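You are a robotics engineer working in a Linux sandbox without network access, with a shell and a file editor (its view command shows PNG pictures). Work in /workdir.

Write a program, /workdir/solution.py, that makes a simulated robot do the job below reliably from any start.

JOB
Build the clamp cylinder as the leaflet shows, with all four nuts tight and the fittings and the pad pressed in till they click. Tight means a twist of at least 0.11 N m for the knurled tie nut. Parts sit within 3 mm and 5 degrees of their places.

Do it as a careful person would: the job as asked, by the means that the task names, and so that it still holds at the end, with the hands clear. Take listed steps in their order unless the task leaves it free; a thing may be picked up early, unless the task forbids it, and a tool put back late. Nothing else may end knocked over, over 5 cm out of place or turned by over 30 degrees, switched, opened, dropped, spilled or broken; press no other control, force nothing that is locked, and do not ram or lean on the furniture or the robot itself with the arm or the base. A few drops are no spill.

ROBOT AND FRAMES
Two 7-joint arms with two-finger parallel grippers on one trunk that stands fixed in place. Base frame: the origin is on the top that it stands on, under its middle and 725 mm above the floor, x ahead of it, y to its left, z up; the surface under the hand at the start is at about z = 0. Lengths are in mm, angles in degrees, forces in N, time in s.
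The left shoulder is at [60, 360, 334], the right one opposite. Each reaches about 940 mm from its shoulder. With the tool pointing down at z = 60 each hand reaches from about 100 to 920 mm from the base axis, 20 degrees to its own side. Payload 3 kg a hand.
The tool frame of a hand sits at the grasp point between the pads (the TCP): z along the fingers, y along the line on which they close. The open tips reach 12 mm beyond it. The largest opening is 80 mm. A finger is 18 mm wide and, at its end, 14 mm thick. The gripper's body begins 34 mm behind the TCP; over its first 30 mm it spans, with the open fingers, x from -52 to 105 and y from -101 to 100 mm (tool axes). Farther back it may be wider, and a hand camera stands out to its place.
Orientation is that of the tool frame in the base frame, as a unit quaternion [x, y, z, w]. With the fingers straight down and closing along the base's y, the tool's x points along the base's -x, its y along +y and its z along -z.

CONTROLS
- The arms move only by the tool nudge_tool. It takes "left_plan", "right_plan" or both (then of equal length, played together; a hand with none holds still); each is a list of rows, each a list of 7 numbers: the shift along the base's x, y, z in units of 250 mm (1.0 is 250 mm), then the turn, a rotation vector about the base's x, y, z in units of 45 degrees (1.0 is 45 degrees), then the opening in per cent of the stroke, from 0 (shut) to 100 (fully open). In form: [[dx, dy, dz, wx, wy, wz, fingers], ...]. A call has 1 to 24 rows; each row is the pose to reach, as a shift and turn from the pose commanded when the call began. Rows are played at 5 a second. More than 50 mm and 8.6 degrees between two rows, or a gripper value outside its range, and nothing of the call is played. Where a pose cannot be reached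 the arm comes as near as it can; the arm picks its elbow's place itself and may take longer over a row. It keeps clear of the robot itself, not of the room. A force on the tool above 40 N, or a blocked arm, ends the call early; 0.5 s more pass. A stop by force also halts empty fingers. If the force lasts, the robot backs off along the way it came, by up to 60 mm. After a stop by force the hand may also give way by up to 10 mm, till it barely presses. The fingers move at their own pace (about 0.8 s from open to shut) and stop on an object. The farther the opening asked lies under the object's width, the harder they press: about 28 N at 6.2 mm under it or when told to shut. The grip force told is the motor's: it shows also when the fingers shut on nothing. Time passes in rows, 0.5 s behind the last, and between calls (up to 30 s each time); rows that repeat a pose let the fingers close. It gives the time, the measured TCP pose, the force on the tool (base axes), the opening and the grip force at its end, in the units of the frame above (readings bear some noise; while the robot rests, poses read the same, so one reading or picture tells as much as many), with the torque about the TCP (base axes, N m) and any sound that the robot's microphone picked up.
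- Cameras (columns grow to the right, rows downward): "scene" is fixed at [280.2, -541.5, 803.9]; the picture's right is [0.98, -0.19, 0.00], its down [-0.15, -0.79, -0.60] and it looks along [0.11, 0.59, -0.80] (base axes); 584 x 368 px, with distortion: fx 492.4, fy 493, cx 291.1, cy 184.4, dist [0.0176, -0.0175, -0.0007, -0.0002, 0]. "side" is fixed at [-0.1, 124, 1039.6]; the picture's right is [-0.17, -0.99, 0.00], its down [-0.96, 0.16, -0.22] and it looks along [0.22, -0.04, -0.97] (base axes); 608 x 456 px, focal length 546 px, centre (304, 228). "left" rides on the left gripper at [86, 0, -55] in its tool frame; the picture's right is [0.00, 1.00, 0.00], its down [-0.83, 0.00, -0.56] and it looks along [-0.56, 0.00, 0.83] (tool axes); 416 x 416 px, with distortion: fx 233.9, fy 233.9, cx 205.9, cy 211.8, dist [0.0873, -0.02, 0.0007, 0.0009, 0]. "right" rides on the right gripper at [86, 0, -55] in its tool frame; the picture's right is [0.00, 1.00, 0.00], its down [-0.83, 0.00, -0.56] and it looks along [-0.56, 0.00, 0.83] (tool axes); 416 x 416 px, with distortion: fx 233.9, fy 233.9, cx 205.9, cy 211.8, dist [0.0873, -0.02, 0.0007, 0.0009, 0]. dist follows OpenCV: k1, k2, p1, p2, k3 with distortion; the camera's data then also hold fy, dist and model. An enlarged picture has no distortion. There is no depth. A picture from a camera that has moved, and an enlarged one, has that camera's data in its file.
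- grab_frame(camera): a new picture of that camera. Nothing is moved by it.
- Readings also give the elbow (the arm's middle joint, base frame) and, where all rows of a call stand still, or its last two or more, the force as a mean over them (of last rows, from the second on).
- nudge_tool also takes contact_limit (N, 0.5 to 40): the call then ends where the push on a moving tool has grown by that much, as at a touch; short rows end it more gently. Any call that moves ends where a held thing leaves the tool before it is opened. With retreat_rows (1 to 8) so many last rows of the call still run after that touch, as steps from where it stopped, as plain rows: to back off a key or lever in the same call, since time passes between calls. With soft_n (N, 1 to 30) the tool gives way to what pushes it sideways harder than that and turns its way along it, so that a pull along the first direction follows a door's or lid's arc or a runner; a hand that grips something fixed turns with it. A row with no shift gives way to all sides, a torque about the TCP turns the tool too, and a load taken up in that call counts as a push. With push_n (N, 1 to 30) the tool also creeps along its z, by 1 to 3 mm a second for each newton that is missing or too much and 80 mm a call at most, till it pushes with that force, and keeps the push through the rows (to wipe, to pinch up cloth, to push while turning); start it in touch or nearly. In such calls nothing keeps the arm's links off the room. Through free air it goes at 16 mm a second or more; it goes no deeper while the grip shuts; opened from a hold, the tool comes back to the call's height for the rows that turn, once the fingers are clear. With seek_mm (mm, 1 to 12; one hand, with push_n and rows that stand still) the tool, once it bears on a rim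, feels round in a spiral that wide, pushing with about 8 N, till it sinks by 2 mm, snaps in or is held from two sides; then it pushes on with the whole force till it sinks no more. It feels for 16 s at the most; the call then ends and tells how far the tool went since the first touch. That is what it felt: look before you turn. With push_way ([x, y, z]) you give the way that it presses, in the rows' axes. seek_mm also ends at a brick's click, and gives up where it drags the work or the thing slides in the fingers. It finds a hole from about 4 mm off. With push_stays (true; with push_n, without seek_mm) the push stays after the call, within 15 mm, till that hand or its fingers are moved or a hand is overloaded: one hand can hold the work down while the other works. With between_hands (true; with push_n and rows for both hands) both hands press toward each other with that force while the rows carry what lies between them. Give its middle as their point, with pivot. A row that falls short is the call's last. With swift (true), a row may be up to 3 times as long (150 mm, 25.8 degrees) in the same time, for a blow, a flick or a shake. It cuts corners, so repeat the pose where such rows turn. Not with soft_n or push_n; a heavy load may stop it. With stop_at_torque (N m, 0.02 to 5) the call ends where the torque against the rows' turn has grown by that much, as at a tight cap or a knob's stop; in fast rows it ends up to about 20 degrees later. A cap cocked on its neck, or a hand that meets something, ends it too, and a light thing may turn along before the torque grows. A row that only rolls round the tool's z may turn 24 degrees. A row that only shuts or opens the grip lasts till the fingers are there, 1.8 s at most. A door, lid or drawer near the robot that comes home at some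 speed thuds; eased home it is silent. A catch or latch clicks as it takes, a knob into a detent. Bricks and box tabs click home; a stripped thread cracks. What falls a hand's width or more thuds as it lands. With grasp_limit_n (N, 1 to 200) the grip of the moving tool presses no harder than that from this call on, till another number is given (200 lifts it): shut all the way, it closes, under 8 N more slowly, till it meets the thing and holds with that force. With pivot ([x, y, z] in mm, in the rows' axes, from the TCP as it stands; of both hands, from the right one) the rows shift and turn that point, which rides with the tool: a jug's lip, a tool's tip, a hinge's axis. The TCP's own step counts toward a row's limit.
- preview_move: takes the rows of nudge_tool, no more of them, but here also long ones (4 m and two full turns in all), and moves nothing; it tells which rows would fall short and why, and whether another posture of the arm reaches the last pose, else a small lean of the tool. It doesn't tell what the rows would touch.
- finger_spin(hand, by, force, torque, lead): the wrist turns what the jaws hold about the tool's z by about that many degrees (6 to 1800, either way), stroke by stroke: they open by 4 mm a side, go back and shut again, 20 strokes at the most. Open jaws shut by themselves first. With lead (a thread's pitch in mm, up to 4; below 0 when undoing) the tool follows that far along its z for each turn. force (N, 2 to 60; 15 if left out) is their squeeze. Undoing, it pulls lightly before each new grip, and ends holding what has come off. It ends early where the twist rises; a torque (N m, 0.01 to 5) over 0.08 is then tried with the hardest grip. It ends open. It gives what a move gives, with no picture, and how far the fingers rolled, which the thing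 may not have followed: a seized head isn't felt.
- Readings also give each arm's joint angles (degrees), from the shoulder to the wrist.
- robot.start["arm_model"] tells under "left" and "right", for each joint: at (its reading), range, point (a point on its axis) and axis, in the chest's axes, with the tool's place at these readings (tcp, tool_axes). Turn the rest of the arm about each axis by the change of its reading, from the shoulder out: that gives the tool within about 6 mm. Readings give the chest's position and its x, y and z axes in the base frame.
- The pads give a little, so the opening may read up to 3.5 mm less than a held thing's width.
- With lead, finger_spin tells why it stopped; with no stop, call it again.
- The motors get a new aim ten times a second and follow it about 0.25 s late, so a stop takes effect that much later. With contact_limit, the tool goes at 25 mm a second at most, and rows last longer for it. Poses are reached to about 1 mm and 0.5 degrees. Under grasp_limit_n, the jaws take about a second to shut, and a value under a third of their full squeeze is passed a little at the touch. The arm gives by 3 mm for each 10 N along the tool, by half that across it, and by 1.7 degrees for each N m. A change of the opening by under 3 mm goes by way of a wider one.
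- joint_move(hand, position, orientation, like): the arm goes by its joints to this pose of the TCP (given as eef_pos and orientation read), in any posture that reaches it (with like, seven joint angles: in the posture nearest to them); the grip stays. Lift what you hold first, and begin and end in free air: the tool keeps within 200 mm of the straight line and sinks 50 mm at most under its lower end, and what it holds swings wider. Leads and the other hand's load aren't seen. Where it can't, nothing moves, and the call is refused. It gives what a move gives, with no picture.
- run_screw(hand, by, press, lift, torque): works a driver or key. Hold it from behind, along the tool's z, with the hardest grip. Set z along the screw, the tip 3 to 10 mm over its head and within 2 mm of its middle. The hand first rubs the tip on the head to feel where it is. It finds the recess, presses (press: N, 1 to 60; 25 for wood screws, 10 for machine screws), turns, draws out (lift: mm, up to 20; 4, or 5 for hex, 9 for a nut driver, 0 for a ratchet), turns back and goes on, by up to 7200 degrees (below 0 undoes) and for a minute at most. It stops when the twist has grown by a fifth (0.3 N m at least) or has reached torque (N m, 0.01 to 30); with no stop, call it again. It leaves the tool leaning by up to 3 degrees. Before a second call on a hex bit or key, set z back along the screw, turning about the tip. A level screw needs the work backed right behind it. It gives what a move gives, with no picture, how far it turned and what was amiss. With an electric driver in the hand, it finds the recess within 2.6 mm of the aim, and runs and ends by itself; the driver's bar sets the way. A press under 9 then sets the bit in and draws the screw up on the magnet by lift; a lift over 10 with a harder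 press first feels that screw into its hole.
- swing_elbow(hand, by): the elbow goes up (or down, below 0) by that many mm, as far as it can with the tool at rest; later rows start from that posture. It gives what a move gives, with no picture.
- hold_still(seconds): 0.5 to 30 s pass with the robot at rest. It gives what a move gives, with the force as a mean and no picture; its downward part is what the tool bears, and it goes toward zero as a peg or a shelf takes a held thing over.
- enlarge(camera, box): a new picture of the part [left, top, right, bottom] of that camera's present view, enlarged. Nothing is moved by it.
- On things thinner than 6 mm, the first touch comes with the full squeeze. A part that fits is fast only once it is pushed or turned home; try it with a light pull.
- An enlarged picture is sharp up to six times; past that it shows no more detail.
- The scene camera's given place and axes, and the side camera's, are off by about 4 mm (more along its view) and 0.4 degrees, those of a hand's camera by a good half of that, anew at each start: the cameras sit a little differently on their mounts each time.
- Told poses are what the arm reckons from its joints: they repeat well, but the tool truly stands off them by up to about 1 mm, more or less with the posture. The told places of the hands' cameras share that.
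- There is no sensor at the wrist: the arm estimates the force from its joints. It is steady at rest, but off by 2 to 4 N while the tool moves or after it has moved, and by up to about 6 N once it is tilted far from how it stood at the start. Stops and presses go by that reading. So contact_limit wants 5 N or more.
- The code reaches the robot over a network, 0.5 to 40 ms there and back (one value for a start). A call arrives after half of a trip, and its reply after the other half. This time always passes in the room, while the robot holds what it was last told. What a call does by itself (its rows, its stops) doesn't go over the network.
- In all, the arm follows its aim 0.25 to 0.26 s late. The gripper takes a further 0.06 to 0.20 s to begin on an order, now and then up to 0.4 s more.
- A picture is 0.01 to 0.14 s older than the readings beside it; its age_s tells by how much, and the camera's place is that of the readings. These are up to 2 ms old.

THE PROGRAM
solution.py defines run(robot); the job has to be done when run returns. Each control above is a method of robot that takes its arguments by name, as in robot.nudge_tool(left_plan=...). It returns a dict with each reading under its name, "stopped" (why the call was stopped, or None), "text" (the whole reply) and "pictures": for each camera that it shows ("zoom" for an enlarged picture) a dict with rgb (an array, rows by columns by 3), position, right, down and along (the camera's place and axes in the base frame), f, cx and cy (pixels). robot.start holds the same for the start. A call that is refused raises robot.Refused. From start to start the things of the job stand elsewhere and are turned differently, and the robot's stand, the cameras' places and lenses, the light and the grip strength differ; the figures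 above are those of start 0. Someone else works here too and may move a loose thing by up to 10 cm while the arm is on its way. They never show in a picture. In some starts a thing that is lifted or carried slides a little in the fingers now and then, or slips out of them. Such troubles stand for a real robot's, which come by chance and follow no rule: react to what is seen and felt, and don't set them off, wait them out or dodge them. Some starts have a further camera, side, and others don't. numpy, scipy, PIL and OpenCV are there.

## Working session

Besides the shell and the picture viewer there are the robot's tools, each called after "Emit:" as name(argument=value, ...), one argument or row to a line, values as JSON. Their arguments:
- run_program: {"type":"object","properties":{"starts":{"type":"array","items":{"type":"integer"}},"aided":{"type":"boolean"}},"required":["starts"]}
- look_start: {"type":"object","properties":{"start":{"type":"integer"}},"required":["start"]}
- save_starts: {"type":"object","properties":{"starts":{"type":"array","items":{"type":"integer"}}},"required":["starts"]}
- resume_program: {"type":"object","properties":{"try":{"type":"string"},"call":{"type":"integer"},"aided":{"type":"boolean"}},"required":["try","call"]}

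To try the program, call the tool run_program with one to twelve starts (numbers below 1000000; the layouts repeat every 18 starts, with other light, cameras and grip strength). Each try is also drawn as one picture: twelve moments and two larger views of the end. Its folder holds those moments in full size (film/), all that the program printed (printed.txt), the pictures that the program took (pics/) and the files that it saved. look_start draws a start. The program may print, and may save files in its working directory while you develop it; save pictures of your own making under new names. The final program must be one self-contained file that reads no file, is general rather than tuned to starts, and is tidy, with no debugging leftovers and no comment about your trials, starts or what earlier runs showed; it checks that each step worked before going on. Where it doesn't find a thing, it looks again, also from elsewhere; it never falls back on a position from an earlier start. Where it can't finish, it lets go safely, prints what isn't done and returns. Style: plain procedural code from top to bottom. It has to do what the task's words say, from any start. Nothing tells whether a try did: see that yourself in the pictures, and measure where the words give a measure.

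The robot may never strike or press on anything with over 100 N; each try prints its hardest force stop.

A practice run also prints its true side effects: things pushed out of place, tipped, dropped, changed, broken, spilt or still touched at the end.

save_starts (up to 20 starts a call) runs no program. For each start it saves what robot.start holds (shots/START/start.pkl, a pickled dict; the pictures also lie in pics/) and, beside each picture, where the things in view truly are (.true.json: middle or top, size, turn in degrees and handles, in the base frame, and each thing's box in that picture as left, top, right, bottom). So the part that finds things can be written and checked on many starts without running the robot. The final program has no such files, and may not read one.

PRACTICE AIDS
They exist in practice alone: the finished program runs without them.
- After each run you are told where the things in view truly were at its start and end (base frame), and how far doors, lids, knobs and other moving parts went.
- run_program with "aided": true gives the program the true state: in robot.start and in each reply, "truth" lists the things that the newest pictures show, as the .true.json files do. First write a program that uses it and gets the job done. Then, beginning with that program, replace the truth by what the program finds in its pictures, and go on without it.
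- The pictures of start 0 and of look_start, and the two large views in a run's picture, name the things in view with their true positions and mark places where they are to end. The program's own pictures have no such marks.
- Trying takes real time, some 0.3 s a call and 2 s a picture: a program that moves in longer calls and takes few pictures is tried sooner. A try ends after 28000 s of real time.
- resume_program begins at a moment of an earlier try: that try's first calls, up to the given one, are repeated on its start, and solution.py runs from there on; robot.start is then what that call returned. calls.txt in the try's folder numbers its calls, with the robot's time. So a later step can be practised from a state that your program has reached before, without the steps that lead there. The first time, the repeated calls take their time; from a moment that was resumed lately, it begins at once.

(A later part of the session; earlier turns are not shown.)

```bash
cd /workdir && ls && cat mk.sh && wc -l src/*.py && cat src/70_assembly.py
```

```text
dev
dr.sh
ev.sh
lay.py
laydraw.py
lg.sh
mk.sh
mont.py
pics
runs
shots
solution.py
src
start0
#!/bin/bash
# mk.sh [extra files]: solution.py = src + extras
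cd /workdir; cat src/*.py "$@" > solution.py; python3 -c "import ast;ast.parse(open('/workdir/solution.py').read())"; wc -l solution.py
  258 src/10_shapes.py
   63 src/20_robot.py
   49 src/25_arm.py
  214 src/30_vision.py
  305 src/40_finding.py
  218 src/50_moving.py
  167 src/60_grasping.py
   59 src/62_searching.py
  185 src/65_taking.py
  505 src/70_assembly.py
 2023 total
# ---------------------------------------------------------------- the leaflet's steps

def leaflet_step(kind, at, entry, guide, slack, let_go=None, clicks=False):
    """A part and its seat on the foot.

    It first meets its guide at the height entry. Within slack of its seat nothing is left on which it could catch.
    """
    return {"kind": kind, "at": np.array(at, float), "entry": entry, "guide": guide, "slack": slack,
            "let go": let_go or at[2], "clicks": clicks}


STACK = [leaflet_step("gasket", (0, 0, 30), 119, "foot", 3, let_go=95),
         leaflet_step("barrel", (0, 0, 34), 119, "foot", 2.2),
         leaflet_step("piston", (0, 0, 40), 119, "barrel", 8),
         leaflet_step("buffer ring", (0, 0, 56), 140, "piston", 3, let_go=115),
         leaflet_step("head", (0, 0, 90), 140, "foot", 1.8),
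         leaflet_step("bush", (0, 0, 98), 140, "piston", 5)]
NUTS = [leaflet_step("nut", (*rod, 116), 119, "foot", 1.1) for rod in TIE_RODS]
CLICKED = [leaflet_step("red fitting", (-PORT, 0, 20), 30, "foot", 6, clicks=True),
           leaflet_step("blue fitting", (PORT, 0, 100), 110, "head", 6, clicks=True),
           leaflet_step("pad", (0, 0, 130), 140, "piston", 6, clicks=True)]
STEPS = STACK + NUTS + CLICKED
HEAD_TOP = 110.0
ENOUGH_OF_FOOT = 0.45
DOWN = [0, 0, -1]


def locate_foot(cell, hand, views, reach):
    """Adds a picture of the foot to views and brings the foot's pose up to date."""
    foot, shape, freedom = find(cell, "foot"), shape_of(cell, "foot"), (20, 20, 1, 0, 0, 20)
    view = look_at(cell, hand, apply(foot["pose"], corners(shape)), reach)
    covers = view["hand"] + view["load"]
    fits = [fit_shape(view, shape, foot["pose"], reach, freedom, covers)]
    if fits[0][1] < CLEARLY_SEEN:
        guesses = search_pose(view, shape, [foot["pose"] @ turn(z=yaw) for yaw in range(-8, 9, 2)], reach, covers)
        fits.append(fit_shape(view, shape, guesses[0][0], 2, freedom, covers))
    pose, borne_out = max(fits, key=lambda fit: fit[1])
    if borne_out < WELL_SEEN:
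        forget(cell, foot)
        scan(cell, hand, pose[:3, 3])
        raise Setback("the foot is no longer where it was seen")
    views.append(view)
    foot["pose"] = fit_in_views(views, shape, pose, (3, 3, 2, 0, 0, 2))
    return foot["pose"]


def foot_in_sight(cell, hand, tool):
    """The share of the foot's edges that, at a tool pose, the hand's camera sees past the held part."""
    held, view = cell["held"][hand], whole_view(cell, hand, tool)
    points = outline(shape_of(cell, "foot"), find(cell, "foot")["pose"], eye_of(view))[:, :3]
    covers = [(finger_shape(held["width"]), tool), (SHAPES[held["kind"]], tool @ held["pose"])]
    return np.mean(in_sight(points, eye_of(view), covers) & in_frame(view, project(view, points)))


def vantage_near(cell, hand, tool):
    """A tool pose, or one beside it if the held part hides too much of the foot there."""
    if foot_in_sight(cell, hand, tool) > ENOUGH_OF_FOOT:
        return tool
    beside = [shift(*apply(turn(z=heading(tool) + angle), [aside, 0, 0])) @ tool
              for aside in (70, 110) for angle in range(0, 360, 45)]
    costs = awkwardness(cell, [hand], beside, cell["held"][hand]["width"], surroundings(cell), 15, 0)[hand][0]
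    merits = [foot_in_sight(cell, hand, pose) - (cost + length((pose - tool)[:, 3])) / 300
              for pose, cost in zip(beside, costs)]
    return beside[np.argmax(merits)] if max(merits) > 0 else tool


def line_up(cell, hand, step):
    """Holds the part just over its guide; returns the pose of its seat."""
    kind, held, views = step["kind"], cell["held"][hand], []
    seats = alike(kind, shift(*step["at"]))
    foot = find(cell, "foot")["pose"]
    take_over(cell, hand)
    index = best_goal(cell, hand, [shift(z=step["let go"] - step["at"][2] + 1) @ foot @ pose for pose in seats])
    if index is None:
        raise Setback("the part cannot be set in with this grasp")
    seat, over = seats[index], step["entry"] - step["at"][2]
    vantage = vantage_near(cell, hand, at_height(shift(z=over + 50) @ foot @ seat @ inverse(held["pose"]), 175))
    travel(cell, hand, vantage)
    if foot_in_sight(cell, hand, vantage) > ENOUGH_OF_FOOT:
        foot = locate_foot(cell, hand, views, 15)
    if not check_grip(cell, hand):
        held["tries left"] = 0
        raise Setback("the part has tipped in the fingers")
    come_down(cell, hand, shift(z=over + 8) @ foot @ seat @ inverse(held["pose"]))
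    if foot_in_sight(cell, hand, tool_pose(cell, hand)) > ENOUGH_OF_FOOT:
        foot = locate_foot(cell, hand, views, 3)
    seat = foot @ seat
    for guide in cell["built"]:
        if guide["kind"] == step["guide"]:
            rest = [(SHAPES[part["kind"]], foot @ shift(*part["at"])) for part in cell["built"] if part is not guide]
            meant = foot @ shift(*guide["at"])
            found = fit_in_views(views, SHAPES[guide["kind"]], meant, (0.7, 0.7, 0, 0, 0, 0.7),
                                 rest + [(SHAPES["foot"], foot)])
            seat[:3, 3] = apply(found @ inverse(meant), seat[:3, 3])
    move_to(cell, hand, shift(z=over + 5) @ seat @ inverse(held["pose"]), 5)
    return seat


def height_over(cell, hand, seat):
    return (tool_pose(cell, hand) @ cell["held"][hand]["pose"])[2, 3] - seat[2, 3]


def has_clicked(cell):
    return cell["heard"].rfind("snap") > cell["heard"].rfind("pop")


def lower(cell, hand, seat, height, slack):
    """Lowers the held part to a height over its seat. Where it catches, it is pushed, then felt into its way."""
    aim, stuck = (seat @ inverse(cell["held"][hand]["pose"]))[:2, 3], 0
    for _ in range(9):
        while not stuck and height_over(cell, hand, seat) > height + 1.0 and not has_clicked(cell):
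            before = height_over(cell, hand, seat)
            step = [*aim - tool_pose(cell, hand)[:2, 3], -min(before - height + (height == 0), 70)]
            if nudge(cell, hand, step, 3, contact_limit=6)["stopped"] or height_over(cell, hand, seat) > before - 0.5:
                break
        if has_slipped(cell, hand):
            raise Setback("the part has slipped out of the fingers")
        before = height_over(cell, hand, seat)
        if before < height + slack or has_clicked(cell):
            return
        feeling = ({}, {"seek_mm": 3}, {"seek_mm": 6})[stuck]
        found = play(cell, hand, [np.zeros(3)] * 3, push_n=9, push_way=DOWN, **feeling)["stopped"]
        if found and height_over(cell, hand, seat) < height + slack + 2:
            return
        aim = tool_pose(cell, hand)[:2, 3]
        stuck = 0 if height_over(cell, hand, seat) < before - 1.5 else stuck + 1
        if stuck > 2:
            break
    raise Setback("the part does not go in")


def press_home(cell, hand):
    for push, feeling in ((14, {}), (22, {"seek_mm": 3}), (30, {"seek_mm": 5})):
        if not has_clicked(cell):
            play(cell, hand, [np.zeros(3)] * 5, push_n=push, push_way=DOWN, **feeling)
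    if not has_clicked(cell):
        raise Setback("the part does not click")


def free_fall(cell, hand, step, seat):
    """How far over its seat a part has to be let go, because the hand cannot follow it further."""
    heights = np.arange(step["let go"] - step["at"][2], -0.1, -1.0)
    tools = [shift(z=height) @ seat @ inverse(cell["held"][hand]["pose"]) for height in heights]
    blocked = gaps(hand_shape(width(cell, hand) + 3), tools, surroundings(cell)) < 3.5
    return heights[blocked.argmax()] if blocked.any() else 0.0


def set_in(cell, hand, step):
    """Takes the held part to its seat and lets it go there."""
    seat = line_up(cell, hand, step)
    cell["heard"] = ""
    try:
        lower(cell, hand, seat, free_fall(cell, hand, step, seat), step["slack"])
        if step["clicks"]:
            press_home(cell, hand)
    except Setback:
        nudge(cell, hand, [0, 0, step["entry"] - step["at"][2] + 10 - height_over(cell, hand, seat)], 6)
        raise
    open_fingers(cell, hand, GRIPS[step["kind"]][1] + FINGER_ROOM)
    nudge(cell, hand, [0, 0, max(45, 170 - tool_pose(cell, hand)[2, 3])], 15)


def shows_on_foot(cell, view, kind, pose):
    """How well a picture bears out the newest part at a pose. Black parts show faint edges, so their colour counts too."""
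    shape, covers = SHAPES[kind], view["hand"] + surroundings(dict(cell, built=cell["built"][:-1]))
    if len(outline(shape, pose, eye_of(view), covers)) < 0.3 * len(outline(shape, pose, eye_of(view))):
        return 0.0
    borne_out = fit_shape(view, shape, pose, 1, (1, 1, 0.3, 0, 0, 2), covers)[1]
    if shape[0]["colour"] == "black":
        borne_out += 0.12 if has_its_colour(view, kind, pose) else -0.12
    return borne_out


def check_thread(cell, view, seat):
    """A nut that is upside down misses the thread and slides down its rod. It then counts as a loose part again."""
    on_head = seat @ shift(z=HEAD_TOP - cell["built"][-1]["at"][2])
    if shows_on_foot(cell, view, "nut", on_head) > max(WELL_SEEN, shows_on_foot(cell, view, "nut", seat)) + 0.12:
        cell["built"].pop()
        note(cell, {"kind": "nut", "pose": on_head @ end_for_end("nut"), "support": 1.0})
        raise Setback("the nut has not caught the thread")


def is_seated(cell, hand, step):
    """Whether a picture shows the part in its seat, from where the hand is or else from above."""
    for second_look in (False, True):
        try:
            if second_look:
                hand = look_over(cell, apply(find(cell, "foot")["pose"], step["at"]))
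            seat = locate_foot(cell, hand, [], 8) @ shift(*step["at"])
        except Setback:
            continue
        view = look_at_part(cell, hand, step["kind"], seat, 12)
        if step["kind"] == "nut":
            check_thread(cell, view, seat)
        if shows_on_foot(cell, view, step["kind"], seat) > WELL_SEEN:
            return True
    return False


def fetch(cell, step):
    """Takes up the part for a step, in a grasp that suits its seat."""
    for _ in range(6):
        foot, thing = find(cell, "foot"), find(cell, step["kind"])
        seats = alike(step["kind"], foot["pose"] @ shift(*step["at"][:2], step["let go"]))
        plan = lean(thing["pose"]) < 45 and plan_transfer(cell, thing, seats)
        if plan:
            pick_up(cell, thing, plan)
            return
        make_handy(cell, thing)
    raise Setback("no grasp suits both the part and its seat")


def add_part(cell, step):
    """Fetches a part, unless a hand still holds it, sets it in and looks whether it sits."""
    kind = step["kind"]
    find(cell, "foot")
    for hand, held in cell["held"].items():
        if held and (held["tries left"] == 0 or held["kind"] != kind):
            give_back(cell, hand)
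    if not busy_hand(cell):
        fetch(cell, step)
    hand = busy_hand(cell)
    cell["held"][hand]["tries left"] -= 1
    set_in(cell, hand, step)
    cell["built"].append(dict(step))
    if not is_seated(cell, hand, step):
        part = cell["built"].pop()
        if search(cell, lambda: not is_missing(cell, kind)):
            raise Setback("the part has not stayed in its seat")
        print(f"The {kind} was felt to go in, but could not be made out in its seat.")
        cell["built"].append(part)


# ---------------------------------------------------------------- the nuts

TIGHT, TWIST_NOISE = 0.11, 0.06
CLEAR_OF_NUT, LIGHT_ON_NUT = 20.0, 12.5


def rolled(axis, height, angle):
    """The tool's pose at a height over the head, turned anticlockwise from above by an angle."""
    return axis @ shift(z=-height) @ turn(z=-angle)


def plan_turning(cell, nut):
    """How to turn a nut: the hand, its pose at the nut's bottom in the middle of a stroke, and half a stroke."""
    foot = find(cell, "foot")["pose"]
    spot = apply(foot, [*nut["at"][:2], HEAD_TOP])
    outward = heading(foot) + np.degrees(np.arctan2(nut["at"][1], nut["at"][0]))
    angles, best = np.arange(-46, 47, 11.5), {"cost": np.inf}
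    for slant, facing, hand in itertools.product((0, 3, -3, 6, -6), (180, 0), HANDS):
        away = spot[:2] - cell["arm"][hand]["point"][0, :2]
        leaning = turn(*slant * np.array([away[1], -away[0]]) / length(away))
        axis = shift(*spot) @ shift(z=13) @ leaning @ shift(z=-13) @ pointing_down(outward + facing)
        fixed = 2 * abs(slant) + 4 * (facing == 0) + 3 * is_parked(cell, hand)
        if fixed + 4 > best["cost"]:
            continue
        stroke = [rolled(axis, 24, angle) for angle in angles]
        others = surroundings(cell, find(cell, "foot"))
        costs, postures = awkwardness(cell, [hand], stroke, CLEAR_OF_NUT, others, 4, 50)[hand]
        for i, j in itertools.combinations(range(len(angles)), 2):
            cost = fixed + costs[i:j + 1].max() + 16 * (8 / (j - i) - 1)
            if j - i > 2 and cost < best["cost"] and np.ptp(postures[i:j + 1, 6]) < 180:
                best = {"cost": cost, "hand": hand, "nut": nut, "half": (angles[j] - angles[i]) / 2, "idle twists": [],
                        "axis": rolled(axis, 0, (angles[i] + angles[j]) / 2), "bias": (angles[i] + angles[j]) / 2}
    return best if "hand" in best else None


def go_to_nut(cell, nut):
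    """Brings open fingers round a nut; returns the plan for turning it."""
    plan = plan_turning(cell, nut)
    if plan is None:
        raise NotDone("no hand can turn a nut where the foot stands")
    hand, views = plan["hand"], []
    take_over(cell, hand)
    cell["opening"][hand] = CLEAR_OF_NUT + 2
    on_foot = inverse(find(cell, "foot")["pose"]) @ plan["axis"]
    travel(cell, hand, rolled(plan["axis"], 74, 0))
    for height, reach in ((40, 15), (24, 3)):
        plan["axis"] = locate_foot(cell, hand, views, reach) @ on_foot
        move_to(cell, hand, rolled(plan["axis"], height, 0), 12)
    return plan


def centre_on_nut(cell, plan):
    """Shifts the plan's axis onto the nut, across the camera's view; returns the nut's gap to the head."""
    nut, across = plan["nut"], tool_pose(cell, plan["hand"])[:3, 1]
    pose = shift(*apply(plan["axis"], [0, 0, -13])) @ shift(z=nut["at"][2] - HEAD_TOP - 13)
    view = look_at_part(cell, plan["hand"], "nut", pose, 7)
    freedom = np.zeros((6, 6))
    freedom[:3, 0], freedom[2, 1] = 3 * across, 3
    found, borne_out = fit_shape(view, SHAPES["nut"], pose, 4, freedom, view["hand"], np.array([across, [0, 0, 1]]))
    if borne_out > 0.8 * WELL_SEEN:
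        step = found[:3, 3] - pose[:3, 3]
        plan["axis"] = shift(*step[:2]) @ plan["axis"]
        nut["at"] = nut["at"] + [0, 0, step[2]]
    elif not has_its_colour(view, "nut", pose):
        cell["built"].pop()
        raise Setback("the nut has come off its rod")
    return nut["at"][2] - HEAD_TOP


def roll_through(cell, plan, height, stops, pace=23.5):
    """Centres the hand on the plan's axis, then rolls it to each stop, a pair of an angle and an opening."""
    hand, now = plan["hand"], tool_pose(cell, plan["hand"])
    angle = step_between(plan["axis"], now)[5]
    rows = [row(step_between(now, rolled(plan["axis"], height, angle)), cell["opening"][hand])]
    for goal, opening in stops:
        for angle in np.linspace(angle, goal, int(abs(goal - angle) / pace) + 2)[1:]:
            rows.append(row(step_between(now, rolled(plan["axis"], height, angle)), opening))
    cell["opening"][hand] = stops[-1][1]
    if call(cell, "nudge_tool", **{hand + "_plan": rows})["stopped"]:
        raise Setback("the hand was stopped while it turned a nut")


def run_down(cell, plan):
    """Turns a nut with a light grip till it is down on the head, looking at it from either end of the stroke."""
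    half, seen, turned = plan["half"], [], 0
    back, forth = [(half, CLEAR_OF_NUT)], [(-half, LIGHT_ON_NUT)]
    repeats = (22 // int(2 * half / 23.5 + 1) - 1) // 2
    roll_through(cell, plan, 23, back)
    for count in range(30):
        seen.append(centre_on_nut(cell, plan))
        plan["idle twists"].append(twist(cell, plan["hand"]))
        if count > 3 and turned > 1.15 * 360 * seen[0] and seen[-1] < 2 and seen[-3] - seen[-1] < 0.6:
            return
        if count % 2:
            roll_through(cell, plan, 22.5, (back + forth) * repeats + back)
        else:
            roll_through(cell, plan, 22.5, (forth + back) * repeats + forth + [(-half, CLEAR_OF_NUT)])
        turned += (2 * repeats + 1) * half
    raise Setback("the nut does not go down")


def tighten(cell, plan):
    """Turns a nut with the hardest grip till three strokes running have met more than the asked twist."""
    hand, half, met = plan["hand"], min(plan["half"], 22), 0
    middle = np.clip(-plan["bias"], half - plan["half"], plan["half"] - half)
    new_grip = [(middle + half, CLEAR_OF_NUT), (middle + half, 0)]
    stroke_end = [(middle - half, 0), (middle - half, CLEAR_OF_NUT)]
    roll_through(cell, plan, 23, new_grip[:1])
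    centre_on_nut(cell, plan)
    for count in range(20):
        roll_through(cell, plan, 17, stroke_end * (count > 0) + new_grip, 15)
        limit = np.mean(plan["idle twists"]) + TWIST_NOISE + TIGHT - twist(cell, hand)
        stroke = move_to(cell, hand, rolled(plan["axis"], 17, middle - half), stop_at_torque=max(float(limit), 0.02))
        met = met + 1 if stroke["stopped"] else 0
        if met == 3:
            break
    else:
        print("A nut is down on the head and turned with the hardest grip, but its twist could not be felt.")
    roll_through(cell, plan, 17, stroke_end, 15)
    plan["nut"]["at"] = np.array([*plan["nut"]["at"][:2], HEAD_TOP])
    nudge(cell, hand, [0, 0, 45], 12)


# ---------------------------------------------------------------- the foot

def is_workable(cell, pose):
    """Whether the hands could do every step with the foot at a pose."""
    loose = [thing for thing in cell["things"] if thing["kind"] != "foot"]
    foot = {"kind": "foot", "pose": pose, "support": 1.0}
    early = dict(cell, things=loose + [foot], built=STACK)
    late = dict(early, things=[thing for thing in loose if thing["kind"] not in GRIPS] + [foot])
    nearby = [thing for thing in loose if thing["kind"] in GRIPS and length((thing["pose"] - pose)[:2, 3]) < 250]
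    return (all(can_be_gripped(late, step["kind"], pose @ shift(*step["at"]), surroundings(late), 3) for step in CLICKED)
            and all(plan_turning(late, nut) for nut in NUTS)
            and all(can_be_gripped(early, thing["kind"], thing["pose"], surroundings(early, thing), 3)
                    for thing in nearby))


def better_places(cell, foot):
    """Poses to which the foot can slide, first those that lie near and leave room round it and before its port."""
    poses = np.array([shift(x, y) @ turn(z=heading(foot["pose"]) + yaw) for x in range(200, 581, 20)
                      for y in range(-240, 341, 20) for yaw in range(-100, 101, 25)])
    fixed = surroundings(dict(cell, things=things_of(cell, "leaflet")))
    spots = poses[:, None, :3, 3] + np.array([[0, 0, 120], [-130, 0, 90]]) @ poses[:, :3, :3].transpose(0, 2, 1)
    room = np.min([distance_to(shape, at, spots) for shape, at in fixed], axis=0)
    steps = np.array([step_between(foot["pose"], pose) for pose in poses])
    merit = np.minimum(room - [220, 130], 0).sum(axis=1) - 0.4 * length(steps[:, :2]) - 0.4 * abs(steps[:, 5])
    chosen, plate, others = [foot["pose"]], SHAPES["foot"][:1], surroundings(cell, foot)
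    for pose in poses[np.argsort(-merit)]:
        if all(length(step_between(other, pose)) > 35 for other in chosen) and gaps(plate, [pose], others)[0] > 15:
            if gaps(plate, straight(foot["pose"], pose, 12), others).min() > 6:
                chosen.append(pose)
                yield pose


def plan_slide(cell, foot, goal):
    """A hand and grasp that can go with the foot all the way to a goal, or None."""
    plan = plan_transfer(cell, foot, [goal])
    if plan:
        hand, tools = plan["hand"], np.array([foot["pose"], *straight(foot["pose"], goal, 15)]) @ plan["hold"]
        cost, postures = awkwardness(cell, [hand], tools, OPEN, surroundings(cell, foot), 2.5, 0)[hand]
        if np.isfinite(cost).all() and abs(np.diff(postures, axis=0)).max() < 25:
            return plan
    return None


def slide_foot(cell, foot, plan):
    """The foot is too heavy to be carried safely, so the hand just takes its weight and slides it."""
    hand = plan["hand"]
    take_hold(cell, foot, plan)
    step = step_between(tool_pose(cell, hand), plan["goal"] @ inverse(cell["held"][hand]["pose"])) * [1, 1, 0, 0, 0, 1]
    nudge(cell, hand, [0, 0, 5], 2)
    stopped = play(cell, hand, [step * share for share in np.sin(np.linspace(0, np.pi / 2, 24)) ** 2])["stopped"]
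    nudge(cell, hand, [0, 0, -5], 2)
    leave_on_table(cell, hand)
    if stopped:
        raise Setback("the foot did not slide all the way")


def place_foot(cell):
    """Leaves the foot where it stands, unless it is too cramped there."""
    foot = find(cell, "foot")
    if not is_workable(cell, foot["pose"]):
        for pose in itertools.islice(better_places(cell, foot), 25):
            plan = is_workable(cell, pose) and plan_slide(cell, foot, pose)
            if plan:
                slide_foot(cell, foot, plan)
                return


# ---------------------------------------------------------------- the job

def get_ready(cell):
    """Lifts both hands over all that stands on the table, checks their cameras and finds the parts."""
    for hand in HANDS:
        nudge(cell, hand, [0, 0, 390 - tool_pose(cell, hand)[2, 3]], 45)
    lookouts = sorted(LOOKOUTS[:2], key=lambda lookout: abs(tool_pose(cell, lookout[0])[1, 3]))
    for hand, x, y, z, yaw, tilt in lookouts:
        travel(cell, hand, shift(x, y, z) @ pointing_down(yaw, tilt))
        calibrate_camera(cell, hand)
    search(cell, lambda: not any(is_missing(cell, kind) for kind in SHAPES))


def do_step(cell, number):
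    if len(cell["built"]) == number:
        add_part(cell, STEPS[number])
    if STEPS[number]["kind"] == "nut":
        plan = go_to_nut(cell, cell["built"][number])
        run_down(cell, plan)
        tighten(cell, plan)


def recover(cell):
    """Opens fingers that hold no part and lifts the hands clear."""
    for hand in HANDS:
        if cell["held"][hand] and has_slipped(cell, hand):
            kind, cell["held"][hand] = cell["held"][hand]["kind"], None
            carried = (tool_pose(cell, hand) - cell["last seen"][kind])[:3, 3]
            cell["last seen"][kind] = shift(*carried / 2) @ cell["last seen"][kind]
        if not cell["held"][hand] and cell["opening"][hand] < CLEAR_OF_NUT:
            open_fingers(cell, hand, max(width(cell, hand) + FINGER_ROOM, CLEAR_OF_NUT))
        height = tool_pose(cell, hand)[2, 3]
        if height < 165:
            nudge(cell, hand, [0, 0, max(45, 100 - height)], 15)


def keep_trying(cell, tries, action, *arguments):
    """Runs an action, and after a setback again from its beginning."""
    for tries_left in reversed(range(tries)):
        try:
            return action(cell, *arguments)
        except Setback as setback:
            recover(cell)
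            if not tries_left:
                raise NotDone(str(setback)) from setback


def stand_back(cell):
    """Sets down what is still held and takes both hands away from the work."""
    hand = busy_hand(cell)
    if hand:
        try:
            give_back(cell, hand)
        except Setback:
            for _ in range(5):
                if nudge(cell, hand, [0, 0, -90], 4, contact_limit=6)["stopped"]:
                    break
            open_fingers(cell, hand, OPEN)
    recover(cell)
    for hand in HANDS:
        take_over(cell, hand)


def run(robot):
    cell = {"robot": robot, "reading": robot.start, "heard": "", "lens": robot.start["pictures"],
            "arm": {hand: read_arm(robot.start, hand) for hand in HANDS},
            "mount": dict.fromkeys(HANDS, CAMERA), "opening": dict.fromkeys(HANDS, OPEN),
            "held": dict.fromkeys(HANDS), "table colour": {}, "things": [], "last seen": {}, "mistaken": [],
            "built": [], "unreached": []}
    number = 0
    try:
        keep_trying(cell, 3, get_ready)
        with contextlib.suppress(NotDone):
            keep_trying(cell, 4, place_foot)
        for number in range(len(STEPS)):
            keep_trying(cell, 25, do_step, number)
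    except (NotDone, Setback) as trouble:
        print(f"Not done: {', '.join(step['kind'] for step in STEPS[number:])} ({trouble}).")
    try:
        stand_back(cell)
    except Setback as trouble:
        print(f"The hands are not parked: {trouble}.")
```

```bash
cd /workdir && cat dev/e38.py && cat dev/res.py && cat dev/dbg.py
```

```text
def _run(robot):
    cell=upgrade(resume(robot,'035_start114/cell_584.pkl'))
    plan=go_to_nut(cell,cell['built'][8]);h=plan['hand']
    M=lambda:cell['reading'][h+'_moment'][2]
    def yaw():
        r=robot.grab_frame(camera=h);return [t['yaw'] for t in r['truth'] if 'nut' in t['name'] and length(t['centre'][:2]-plan['axis'][:2,3])<9]
    for a in (46,-46): roll_through(cell,plan,23,[(a,20)]);centre_on_nut(cell,plan)
    print('RES yaw',yaw())
    for height,pace in ((17,3),(17,7)):
      D=[]
      for k in range(12):
        roll_through(cell,plan,height,[(22,20),(22,0)],15);m0=M()
        n=int(44/pace);play(cell,h,[[0,0,0,0,0,-44*(i+1)/n] for i in range(n)]);m1=M();w=width(cell,h);set_fingers(cell,h,20);D.append((m0,m1,M(),w))
      D=np.array(D);print('RES',height,pace,'shut %.3f loaded %.3f open %.3f'%tuple(D[:,:3].mean(axis=0)),[round(x,2) for x in (D[:,1]-D[:,2]).tolist()],yaw())
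    for k in range(2):
        roll_through(cell,plan,17,[(0,20),(0,0)],15);o=[(cell['reading'][h+'_grip_force'],cell['reading'][h+'_contact_force'][2])]
        for j in range(7): r=nudge(cell,h,[0,0,2.5],1.3);o.append((round(tool_pose(cell,h)[2,3],1).item(),cell['reading'][h+'_contact_force'][2]))
        set_fingers(cell,h,20);print('RES pull',o)
    for th in (0.11,0.13,0.15,0.18):
        roll_through(cell,plan,17,[(15,20)])
        r=call(cell,'finger_spin',hand=h,by=30,force=60,torque=th,lead=1)
        print('RES spin',th,extra(r),yaw())
def resume(robot,path):
    cell=pickle.load(open('/workdir/runs/'+path,'rb'));cell.update(robot=robot,reading=robot.start);_C['cell']=cell;return cell
def tru(name,above=-1): return [(t['centre'],t['yaw'],t['tilt']) for t in _C.get('truth',[]) if name in t['name'] and t['centre'][2]>above]
def extra(r): return {k:v for k,v in r.items() if not k.startswith(('left_','right_','chest')) and k not in('text','truth','pictures','t','arm_model') and v is not None}
def new_cell(robot):
    return {"robot": robot, "reading": robot.start, "heard": "", "lens": robot.start.get("pictures"),
            "arm": {hand: read_arm(robot.start, hand) for hand in HANDS},
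            "mount": dict.fromkeys(HANDS, CAMERA), "opening": dict.fromkeys(HANDS, OPEN),
            "held": dict.fromkeys(HANDS), "table colour": {}, "things": [], "built": [], "unreached":[],"last seen":{},"mistaken":[]}
def upgrade(cell):
    cell['last seen']={k:(v if v.ndim==2 else shift(*v)) for k,v in cell['last seen'].items()};return cell


# ======== development only
import pickle,time,traceback
np.set_printoptions(precision=1,suppress=True,linewidth=200)
LOG=[];_T0=time.time();_C={}
def _p(*a): print('%6.1f'%_C['cell']['reading']['t'] if _C else '',*a)
def _pose(P): return '%s h%.0f l%.0f'%(P[:3,3],heading(P),lean(P))
_take=take_view
def take_view(cell,hand,box):
    v=_take(cell,hand,box); LOG.append(dict(v,rgb=v['rgb'].astype(np.uint8),side=hand,t=cell['reading']['t'],n=len(LOG),things=[dict(t) for t in cell['things']],built=[dict(b) for b in cell['built']],held=dict(cell['held'][hand] or {}),by=[f.name for f in traceback.extract_stack()[-6:-1]]));v['n']=len(LOG)-1;_C['calls']=_C.get('calls',0)+1;return v
_call=call
def call(cell,control,**k):
    _C['cell']=cell;_C['calls']=_C.get('calls',0)+1
    try: r=_call(cell,control,**k)
    except Setback as e: _p('   REFUSED',control,str(e)[:300]);raise
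    h=k.get('hand') or ('left' if 'left_plan' in k else 'right')
    if control!='hold_still':
        _p('   #%d'%_C['calls'],h[0],control[:5],len(k.get(h+'_plan',[])),{a:b for a,b in k.items() if a in('contact_limit','push_n','seek_mm','stop_at_torque')} or '',r[h+'_eef_pos'],'F',r[h+'_contact_force'],'w',r[h+'_width'],r[h+'_grip_force'],np.array(r[h+'_joint angles']).astype(int),r.get('heard') or '',(r['stopped'] or '')[11:110])
    if 'crack' in str(r.get('heard')): _ev('CRACK')
    if r.get('truth'): _C['truth']=r['truth']
    return r
def _wrap(name,after=None,before=None):
    f=globals()[name]
    def g(*a,**k):
        t=time.time()
        if before: _p(name,before(*a,**k))
        try: r=f(*a,**k)
        except (Setback,NotDone) as e:
            if not hasattr(e,'told'): e.told=1;_p('!! %s in %s: %s'%(type(e).__name__,name,e));_C.setdefault('events',[]).append('%.0f %s: %s'%(_C['cell']['reading']['t'],_C.get('kind'),e))
            raise
        if after: _p(' ',name,after(r,*a,**k),'(%.1fs)'%(time.time()-t))
        return r
    globals()[name]=g
def _mark(cell,tag):
    _C['kind']=tag
    pickle.dump({k:v for k,v in cell.items() if k not in('robot','reading')},open('cell_%d.pkl'%_C.get('calls',0),'wb'))
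    return '========== %s call %d real %.0f'%(tag,_C.get('calls',0),time.time()-_T0)
_wrap('recognise',lambda r,c,v,kinds,px,lv:'v%d %s %s -> %s'%(v['n'],kinds,[int(x) for x in lv],r and (r['kind'],round(r['support'],2),_pose(r['pose']))))
_wrap('find_leaflet',lambda r,v:(round(r['support'],2),r['pose'] is not None and _pose(r['pose'])))
_wrap('forget',lambda r,c,t:t['kind'])
_wrap('calibrate_camera',lambda r,c,h:(step_between(CAMERA,c['mount'][h])))
_wrap('plan_transfer',lambda r,c,t,g:r and (r['hand'],round(r['cost']),'tilt %.0f'%(180-lean(r['hold'])),_pose(t['pose'])))
_wrap('route',lambda r,c,h,g:r and len(r))
_wrap('is_workable',lambda r,c,p:(r,_pose(p)))
_cg=check_grip
def check_grip(c,h):
    b=c['held'][h]['pose'];r=_cg(c,h)
    if c['held'][h]['pose'] is not b: _ev('SLIDE %s'%step_between(b,c['held'][h]['pose']))
    return r
def _ev(x): _p('!!',x);_C.setdefault('events',[]).append('%.0f %s: %s'%(_C['cell']['reading']['t'],_C.get('kind'),x))
_wrap('check_grip')
_wrap('is_seated',lambda r,*a:r or _ev('NOT SEEN SEATED'))
_wrap('fit_in_views',lambda r,v,s,p,*a:(_pose(r),step_between(p,r)))
_wrap('line_up',lambda r,*a:_pose(r))
_wrap('lower',lambda r,c,h,s,z,sl:'want %.1f got %.1f off %s'%(z,height_over(c,h,s),((tool_pose(c,h)@c['held'][h]['pose'])-s)[:2,3]))
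_wrap('centre_on_nut',lambda r,c,p:'gap %.2f axis %s'%(r,p['axis'][:3,3]))
_wrap('add_part',None,lambda c,s:_mark(c,s['kind']))
_wrap('place_foot',None,lambda c:_mark(c,'foot'))
_wrap('go_to_nut',lambda r,*a:(r['hand'],r['half'],r['bias']),lambda c,n:_mark(c,'turning'))
for _n in ('travel','pick_up','set_in','put_down','make_handy','run_down','tighten','find','give_back','fetch','do_step','close_in','take_hold','slide_foot','locate_foot'): _wrap(_n)
_wrap('look_over',None,lambda c,s:s)
_wrap('vantage_near',lambda r,c,h,t:(step_between(t,r)[:2],round(foot_in_sight(c,h,r),2)))
_wrap('make_handy',None,lambda c,t:_pose(t['pose']))
_wrap('put_down',None,lambda c,h,g:_pose(g))
_fit=fit_shape
def fit_shape(view,shape,pose,*a,**k):
    r=_fit(view,shape,pose,*a,**k);who=traceback.extract_stack()[-2].name
    if who not in('<genexpr>','<listcomp>'): _p('    fit',who,'v%s'%view.get('n'),'%.2f'%r[1],step_between(pose,r[0]))
    return r
_print=print
def print(*a,**k):
    if a and isinstance(a[0],str) and a[0][:4] in('A nu','The ','Not '): _C.setdefault('events',[]).insert(0,a[0])
    _print(*a,**k)
_run=run
def run(robot):
    try: _run(robot)
    except Exception: traceback.print_exc(file=__import__('sys').stdout);_C.setdefault('events',[]).append(traceback.format_exc()[-400:])
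    finally:
        for v in LOG: v['rgb']=cv2.imencode('.png',v['rgb'])[1]
        pickle.dump(LOG,open('log.pkl','wb'))
    print(' '*1500)
    print('END t=%.0f real=%.0f built=%d'%(_C['cell']['reading']['t'],time.time()-_T0,len(_C['cell']['built'])),_C.get('events',[])[:8])
```

```bash
cd /workdir && ls runs | tail -8 && grep RES runs/038*/printed.txt | cut -c1-700; grep -h RES runs/021*/printed.txt | cut -c1-400 | head -40; grep -n "nut" src/10_shapes.py; sed -n 1,63p src/20_robot.py
```

```text
035_start117
035_start120
035_start121
035_start122
035_start123
036_start114
037_start114
038_start114
RES yaw [178.0]
RES 17 3 shut 0.168 loaded 0.222 open 0.253 [-0.05, 0.02, -0.03, -0.04, -0.08, -0.01, -0.07, -0.04, 0.0, -0.03, -0.06, 0.01] [174.0]
RES 17 7 shut 0.209 loaded 0.166 open 0.214 [-0.1, -0.05, -0.04, 0.01, -0.06, -0.03, -0.07, -0.02, -0.07, -0.02, -0.07, -0.06] [173.0]
RES pull [(20.4, 1.6), (126.0, -7.7), (127.4, -11.9), (130.3, -12.4), (142.5, 0.8), (144.8, -0.7), (146.6, -0.3), (149.4, -0.6)]
RES pull [(20.2, -0.1), (125.6, -5.9), (126.4, -10.9), (129.6, -13.3), (131.9, -13.5), (140.5, -0.2), (142.8, -1.7), (144.8, -1.1)]
RES spin 0.11 {'stopped': 'the twist at the wrist rose to the torque asked for', 'fingers rolled': 2.0, 'strokes': 2} [173.0]
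RES spin 0.13 {'stopped': 'the twist at the wrist rose to the torque asked for', 'fingers rolled': 2.0, 'strokes': 2} [174.0]
RES spin 0.15 {'stopped': 'the twist at the wrist rose to the torque asked for', 'fingers rolled': 2.0, 'strokes': 2} [174.0]
RES spin 0.18 {'fingers rolled': 30.0, 'strokes': 2} [173.0]
RES lim 5 5.6 0.08 0.04 0.13 [([244.0, -93.0, 117.0], -107.0, 0)] [([270.0, -78.0, 60.0], 165.0, 0)]
RES lim 5 3.7 0.01 -0.01 0.01 [([244.0, -93.0, 117.0], -151.0, 0)] [([270.0, -78.0, 60.0], 165.0, 0)]
RES lim 5 3.4 0.01 -0.01 0.02 [([244.0, -93.0, 117.0], 176.0, 0)] [([270.0, -78.0, 60.0], 165.0, 0)]
RES lim 5 5.8 0.18 -0.01 -0.02 [([244.0, -93.0, 117.0], 172.0, 0)] [([270.0, -78.0, 60.0], 165.0, 0)]
RES lim 5 6.6 0.01 0.11 0.01 [([244.0, -93.0, 117.0], 169.0, 0)] [([270.0, -78.0, 60.0], 165.0, 0)]
RES lim 8 8.3 0.0 0.02 0.03 [([244.0, -93.0, 117.0], 165.0, 0)] [([270.0, -78.0, 60.0], 165.0, 0)]
RES lim 8 8.2 0.08 0.04 0.09 [([244.0, -93.0, 117.0], 163.0, 0)] [([270.0, -78.0, 60.0], 165.0, 0)]
RES lim 12 12.3 -0.04 -0.14 -0.12 [([244.0, -93.0, 117.0], 161.0, 0)] [([270.0, -78.0, 60.0], 165.0, 0)]
RES lim 12 11.9 -0.05 -0.03 0.01 [([244.0, -93.0, 117.0], 159.0, 0)] [([270.0, -78.0, 60.0], 165.0, 0)]
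RES lim 16 14.4 -0.09 0.08 0.07 [([244.0, -93.0, 117.0], 155.0, 0)] [([270.0, -78.0, 60.0], 165.0, 0)]
RES lim 16 15.3 0.21 -0.09 -0.06 [([244.0, -93.0, 117.0], 154.0, 0)] [([270.0, -78.0, 60.0], 165.0, 0)]
RES lim 22 16.8 -0.06 0.07 0.16 [([244.0, -93.0, 117.0], 151.0, 0)] [([270.0, -78.0, 60.0], 165.0, 0)]
RES lim 22 18.2 0.08 -0.05 -0.04 [([244.0, -93.0, 117.0], 151.0, 0)] [([270.0, -78.0, 60.0], 165.0, 0)]
RES lim 200 31.1 -0.02 0.04 -0.02 [([244.0, -93.0, 117.0], 134.0, 0)] [([270.0, -78.0, 60.0], 165.0, 0)]
RES lim 200 31.2 0.14 0.14 0.01 [([244.0, -93.0, 117.0], 130.0, 0)] [([270.0, -78.0, 60.0], 165.0, 0)]
RES stop 20 0.12 0.12 0.12 0.13 -20  [([244.0, -93.0, 117.0], 130.0, 0)]
RES stop 20 0.2 0.17 -0.07 -0.03 -20  [([244.0, -93.0, 117.0], 130.0, 0)]
RES stop 20 0.3 0.1 0.14 0.12 -20  [([244.0, -93.0, 117.0], 130.0, 0)]
RES stop 20 0.45 0.01 0.14 0.11 -20  [([244.0, -93.0, 117.0], 130.0, 0)]
RES stop 0 0.12 0.01 -0.03 -0.07 18 stopped in row 2 (left hand): the torque grew by the amount asked; the commanded pose is now the measured one [([244.0, -93.0, 117.0], 129.0, 0)]
RES stop 0 0.2 0.04 0.12 0.07 -17 stopped in row 5 (left hand): the torque grew by the amount asked; the commanded pose is now the measured one [([244.0, -93.0, 117.0], 128.0, 0)]
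RES stop 0 0.3 0.13 0.18 0.0 -20  [([244.0, -93.0, 117.0], 126.0, 0)]
RES stop 0 0.45 0.12 0.22 -0.01 -20  [([244.0, -93.0, 117.0], 125.0, 0)]
RES spin 0.15 {'fingers rolled': 30.0, 'strokes': 1} -15 [([244.0, -93.0, 117.0], 125.0, 0)] [([270.0, -79.0, 60.0], 165.0, 0)]
RES spin 0.3 {'fingers rolled': 30.0, 'strokes': 1} -15 [([244.0, -94.0, 117.0], 125.0, 0)] [([270.0, -79.0, 60.0], 165.0, 0)]
RES spin 0.5 {'fingers rolled': 30.0, 'strokes': 1} -15 [([244.0, -94.0, 117.0], 125.0, 0)] [([270.0, -79.0, 60.0], 165.0, 0)]
RES slide [  3.8  -0.4 130.2   6.3 124.3   3.7] [-0.3  0.9  0.7] 123.4
RES slide [  7.7   0.  130.8   4.9 130.6  14.7] [-1.2  0.2 -0.3] 130.6
118:    "nut": [cylinder(7.7, 0, 14, "black", bore=3.2, bevel=0.9)],
# ---------------------------------------------------------------- the robot

HANDS = ("left", "right")
OPEN = 80.0
STRAIGHT_ELBOW = 32.0
CAMERA = shift(85.9, 0, -54.35) @ turn(y=-34.17) @ turn(z=90)


def ask(cell, control, **arguments):
    try:
        return getattr(cell["robot"], control)(**arguments)
    except cell["robot"].Refused as refusal:
        raise Setback(f"the robot refused {control}: {refusal}") from refusal


def call(cell, control, **arguments):
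    """Runs a control that moves the robot and keeps its readings."""
    reading = cell["reading"] = ask(cell, control, **arguments)
    cell["heard"] += " " + str(reading.get("heard") or "")
    return reading


def tool_pose(cell, hand):
    pose = shift(*cell["reading"][hand + "_eef_pos"])
    pose[:3, :3] = Rotation.from_quat(cell["reading"][hand + "_orientation"]).as_matrix()
    return pose


def width(cell, hand):
    return cell["reading"][hand + "_width"]


def twist(cell, hand):
    return cell["reading"][hand + "_moment"][2]


def joints(cell, hand):
    return np.array(cell["reading"][hand + "_joint angles"])


def row(step, opening):
    step = np.r_[step, 0, 0, 0][:6]
    return [float(v) for v in (*step[:3] / 250, *step[3:] / 45, np.clip(100 * opening / OPEN, 0, 100))]


def play(cell, hand, steps, **options):
    """One call through steps that all count from the present pose; the grip stays."""
    rows = [row(step, cell["opening"][hand]) for step in steps]
    return call(cell, "nudge_tool", **{hand + "_plan": rows}, **options)


def nudge(cell, hand, step, pace=20.0, rest=0, **options):
    """A straight move by step, at most pace mm a row, with rest still rows after it."""
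    step = np.r_[step, 0, 0, 0][:6]
    count = int(np.clip(np.ceil(max(length(step[:3]) / pace, length(step[3:]) / 7)), 1, 24 - rest))
    return play(cell, hand, [step * min(i + 1, count) / count for i in range(count + rest)], **options)


def set_fingers(cell, hand, opening, rows=1, **options):
    cell["opening"][hand] = opening
    return play(cell, hand, [np.zeros(3)] * rows, **options)
```

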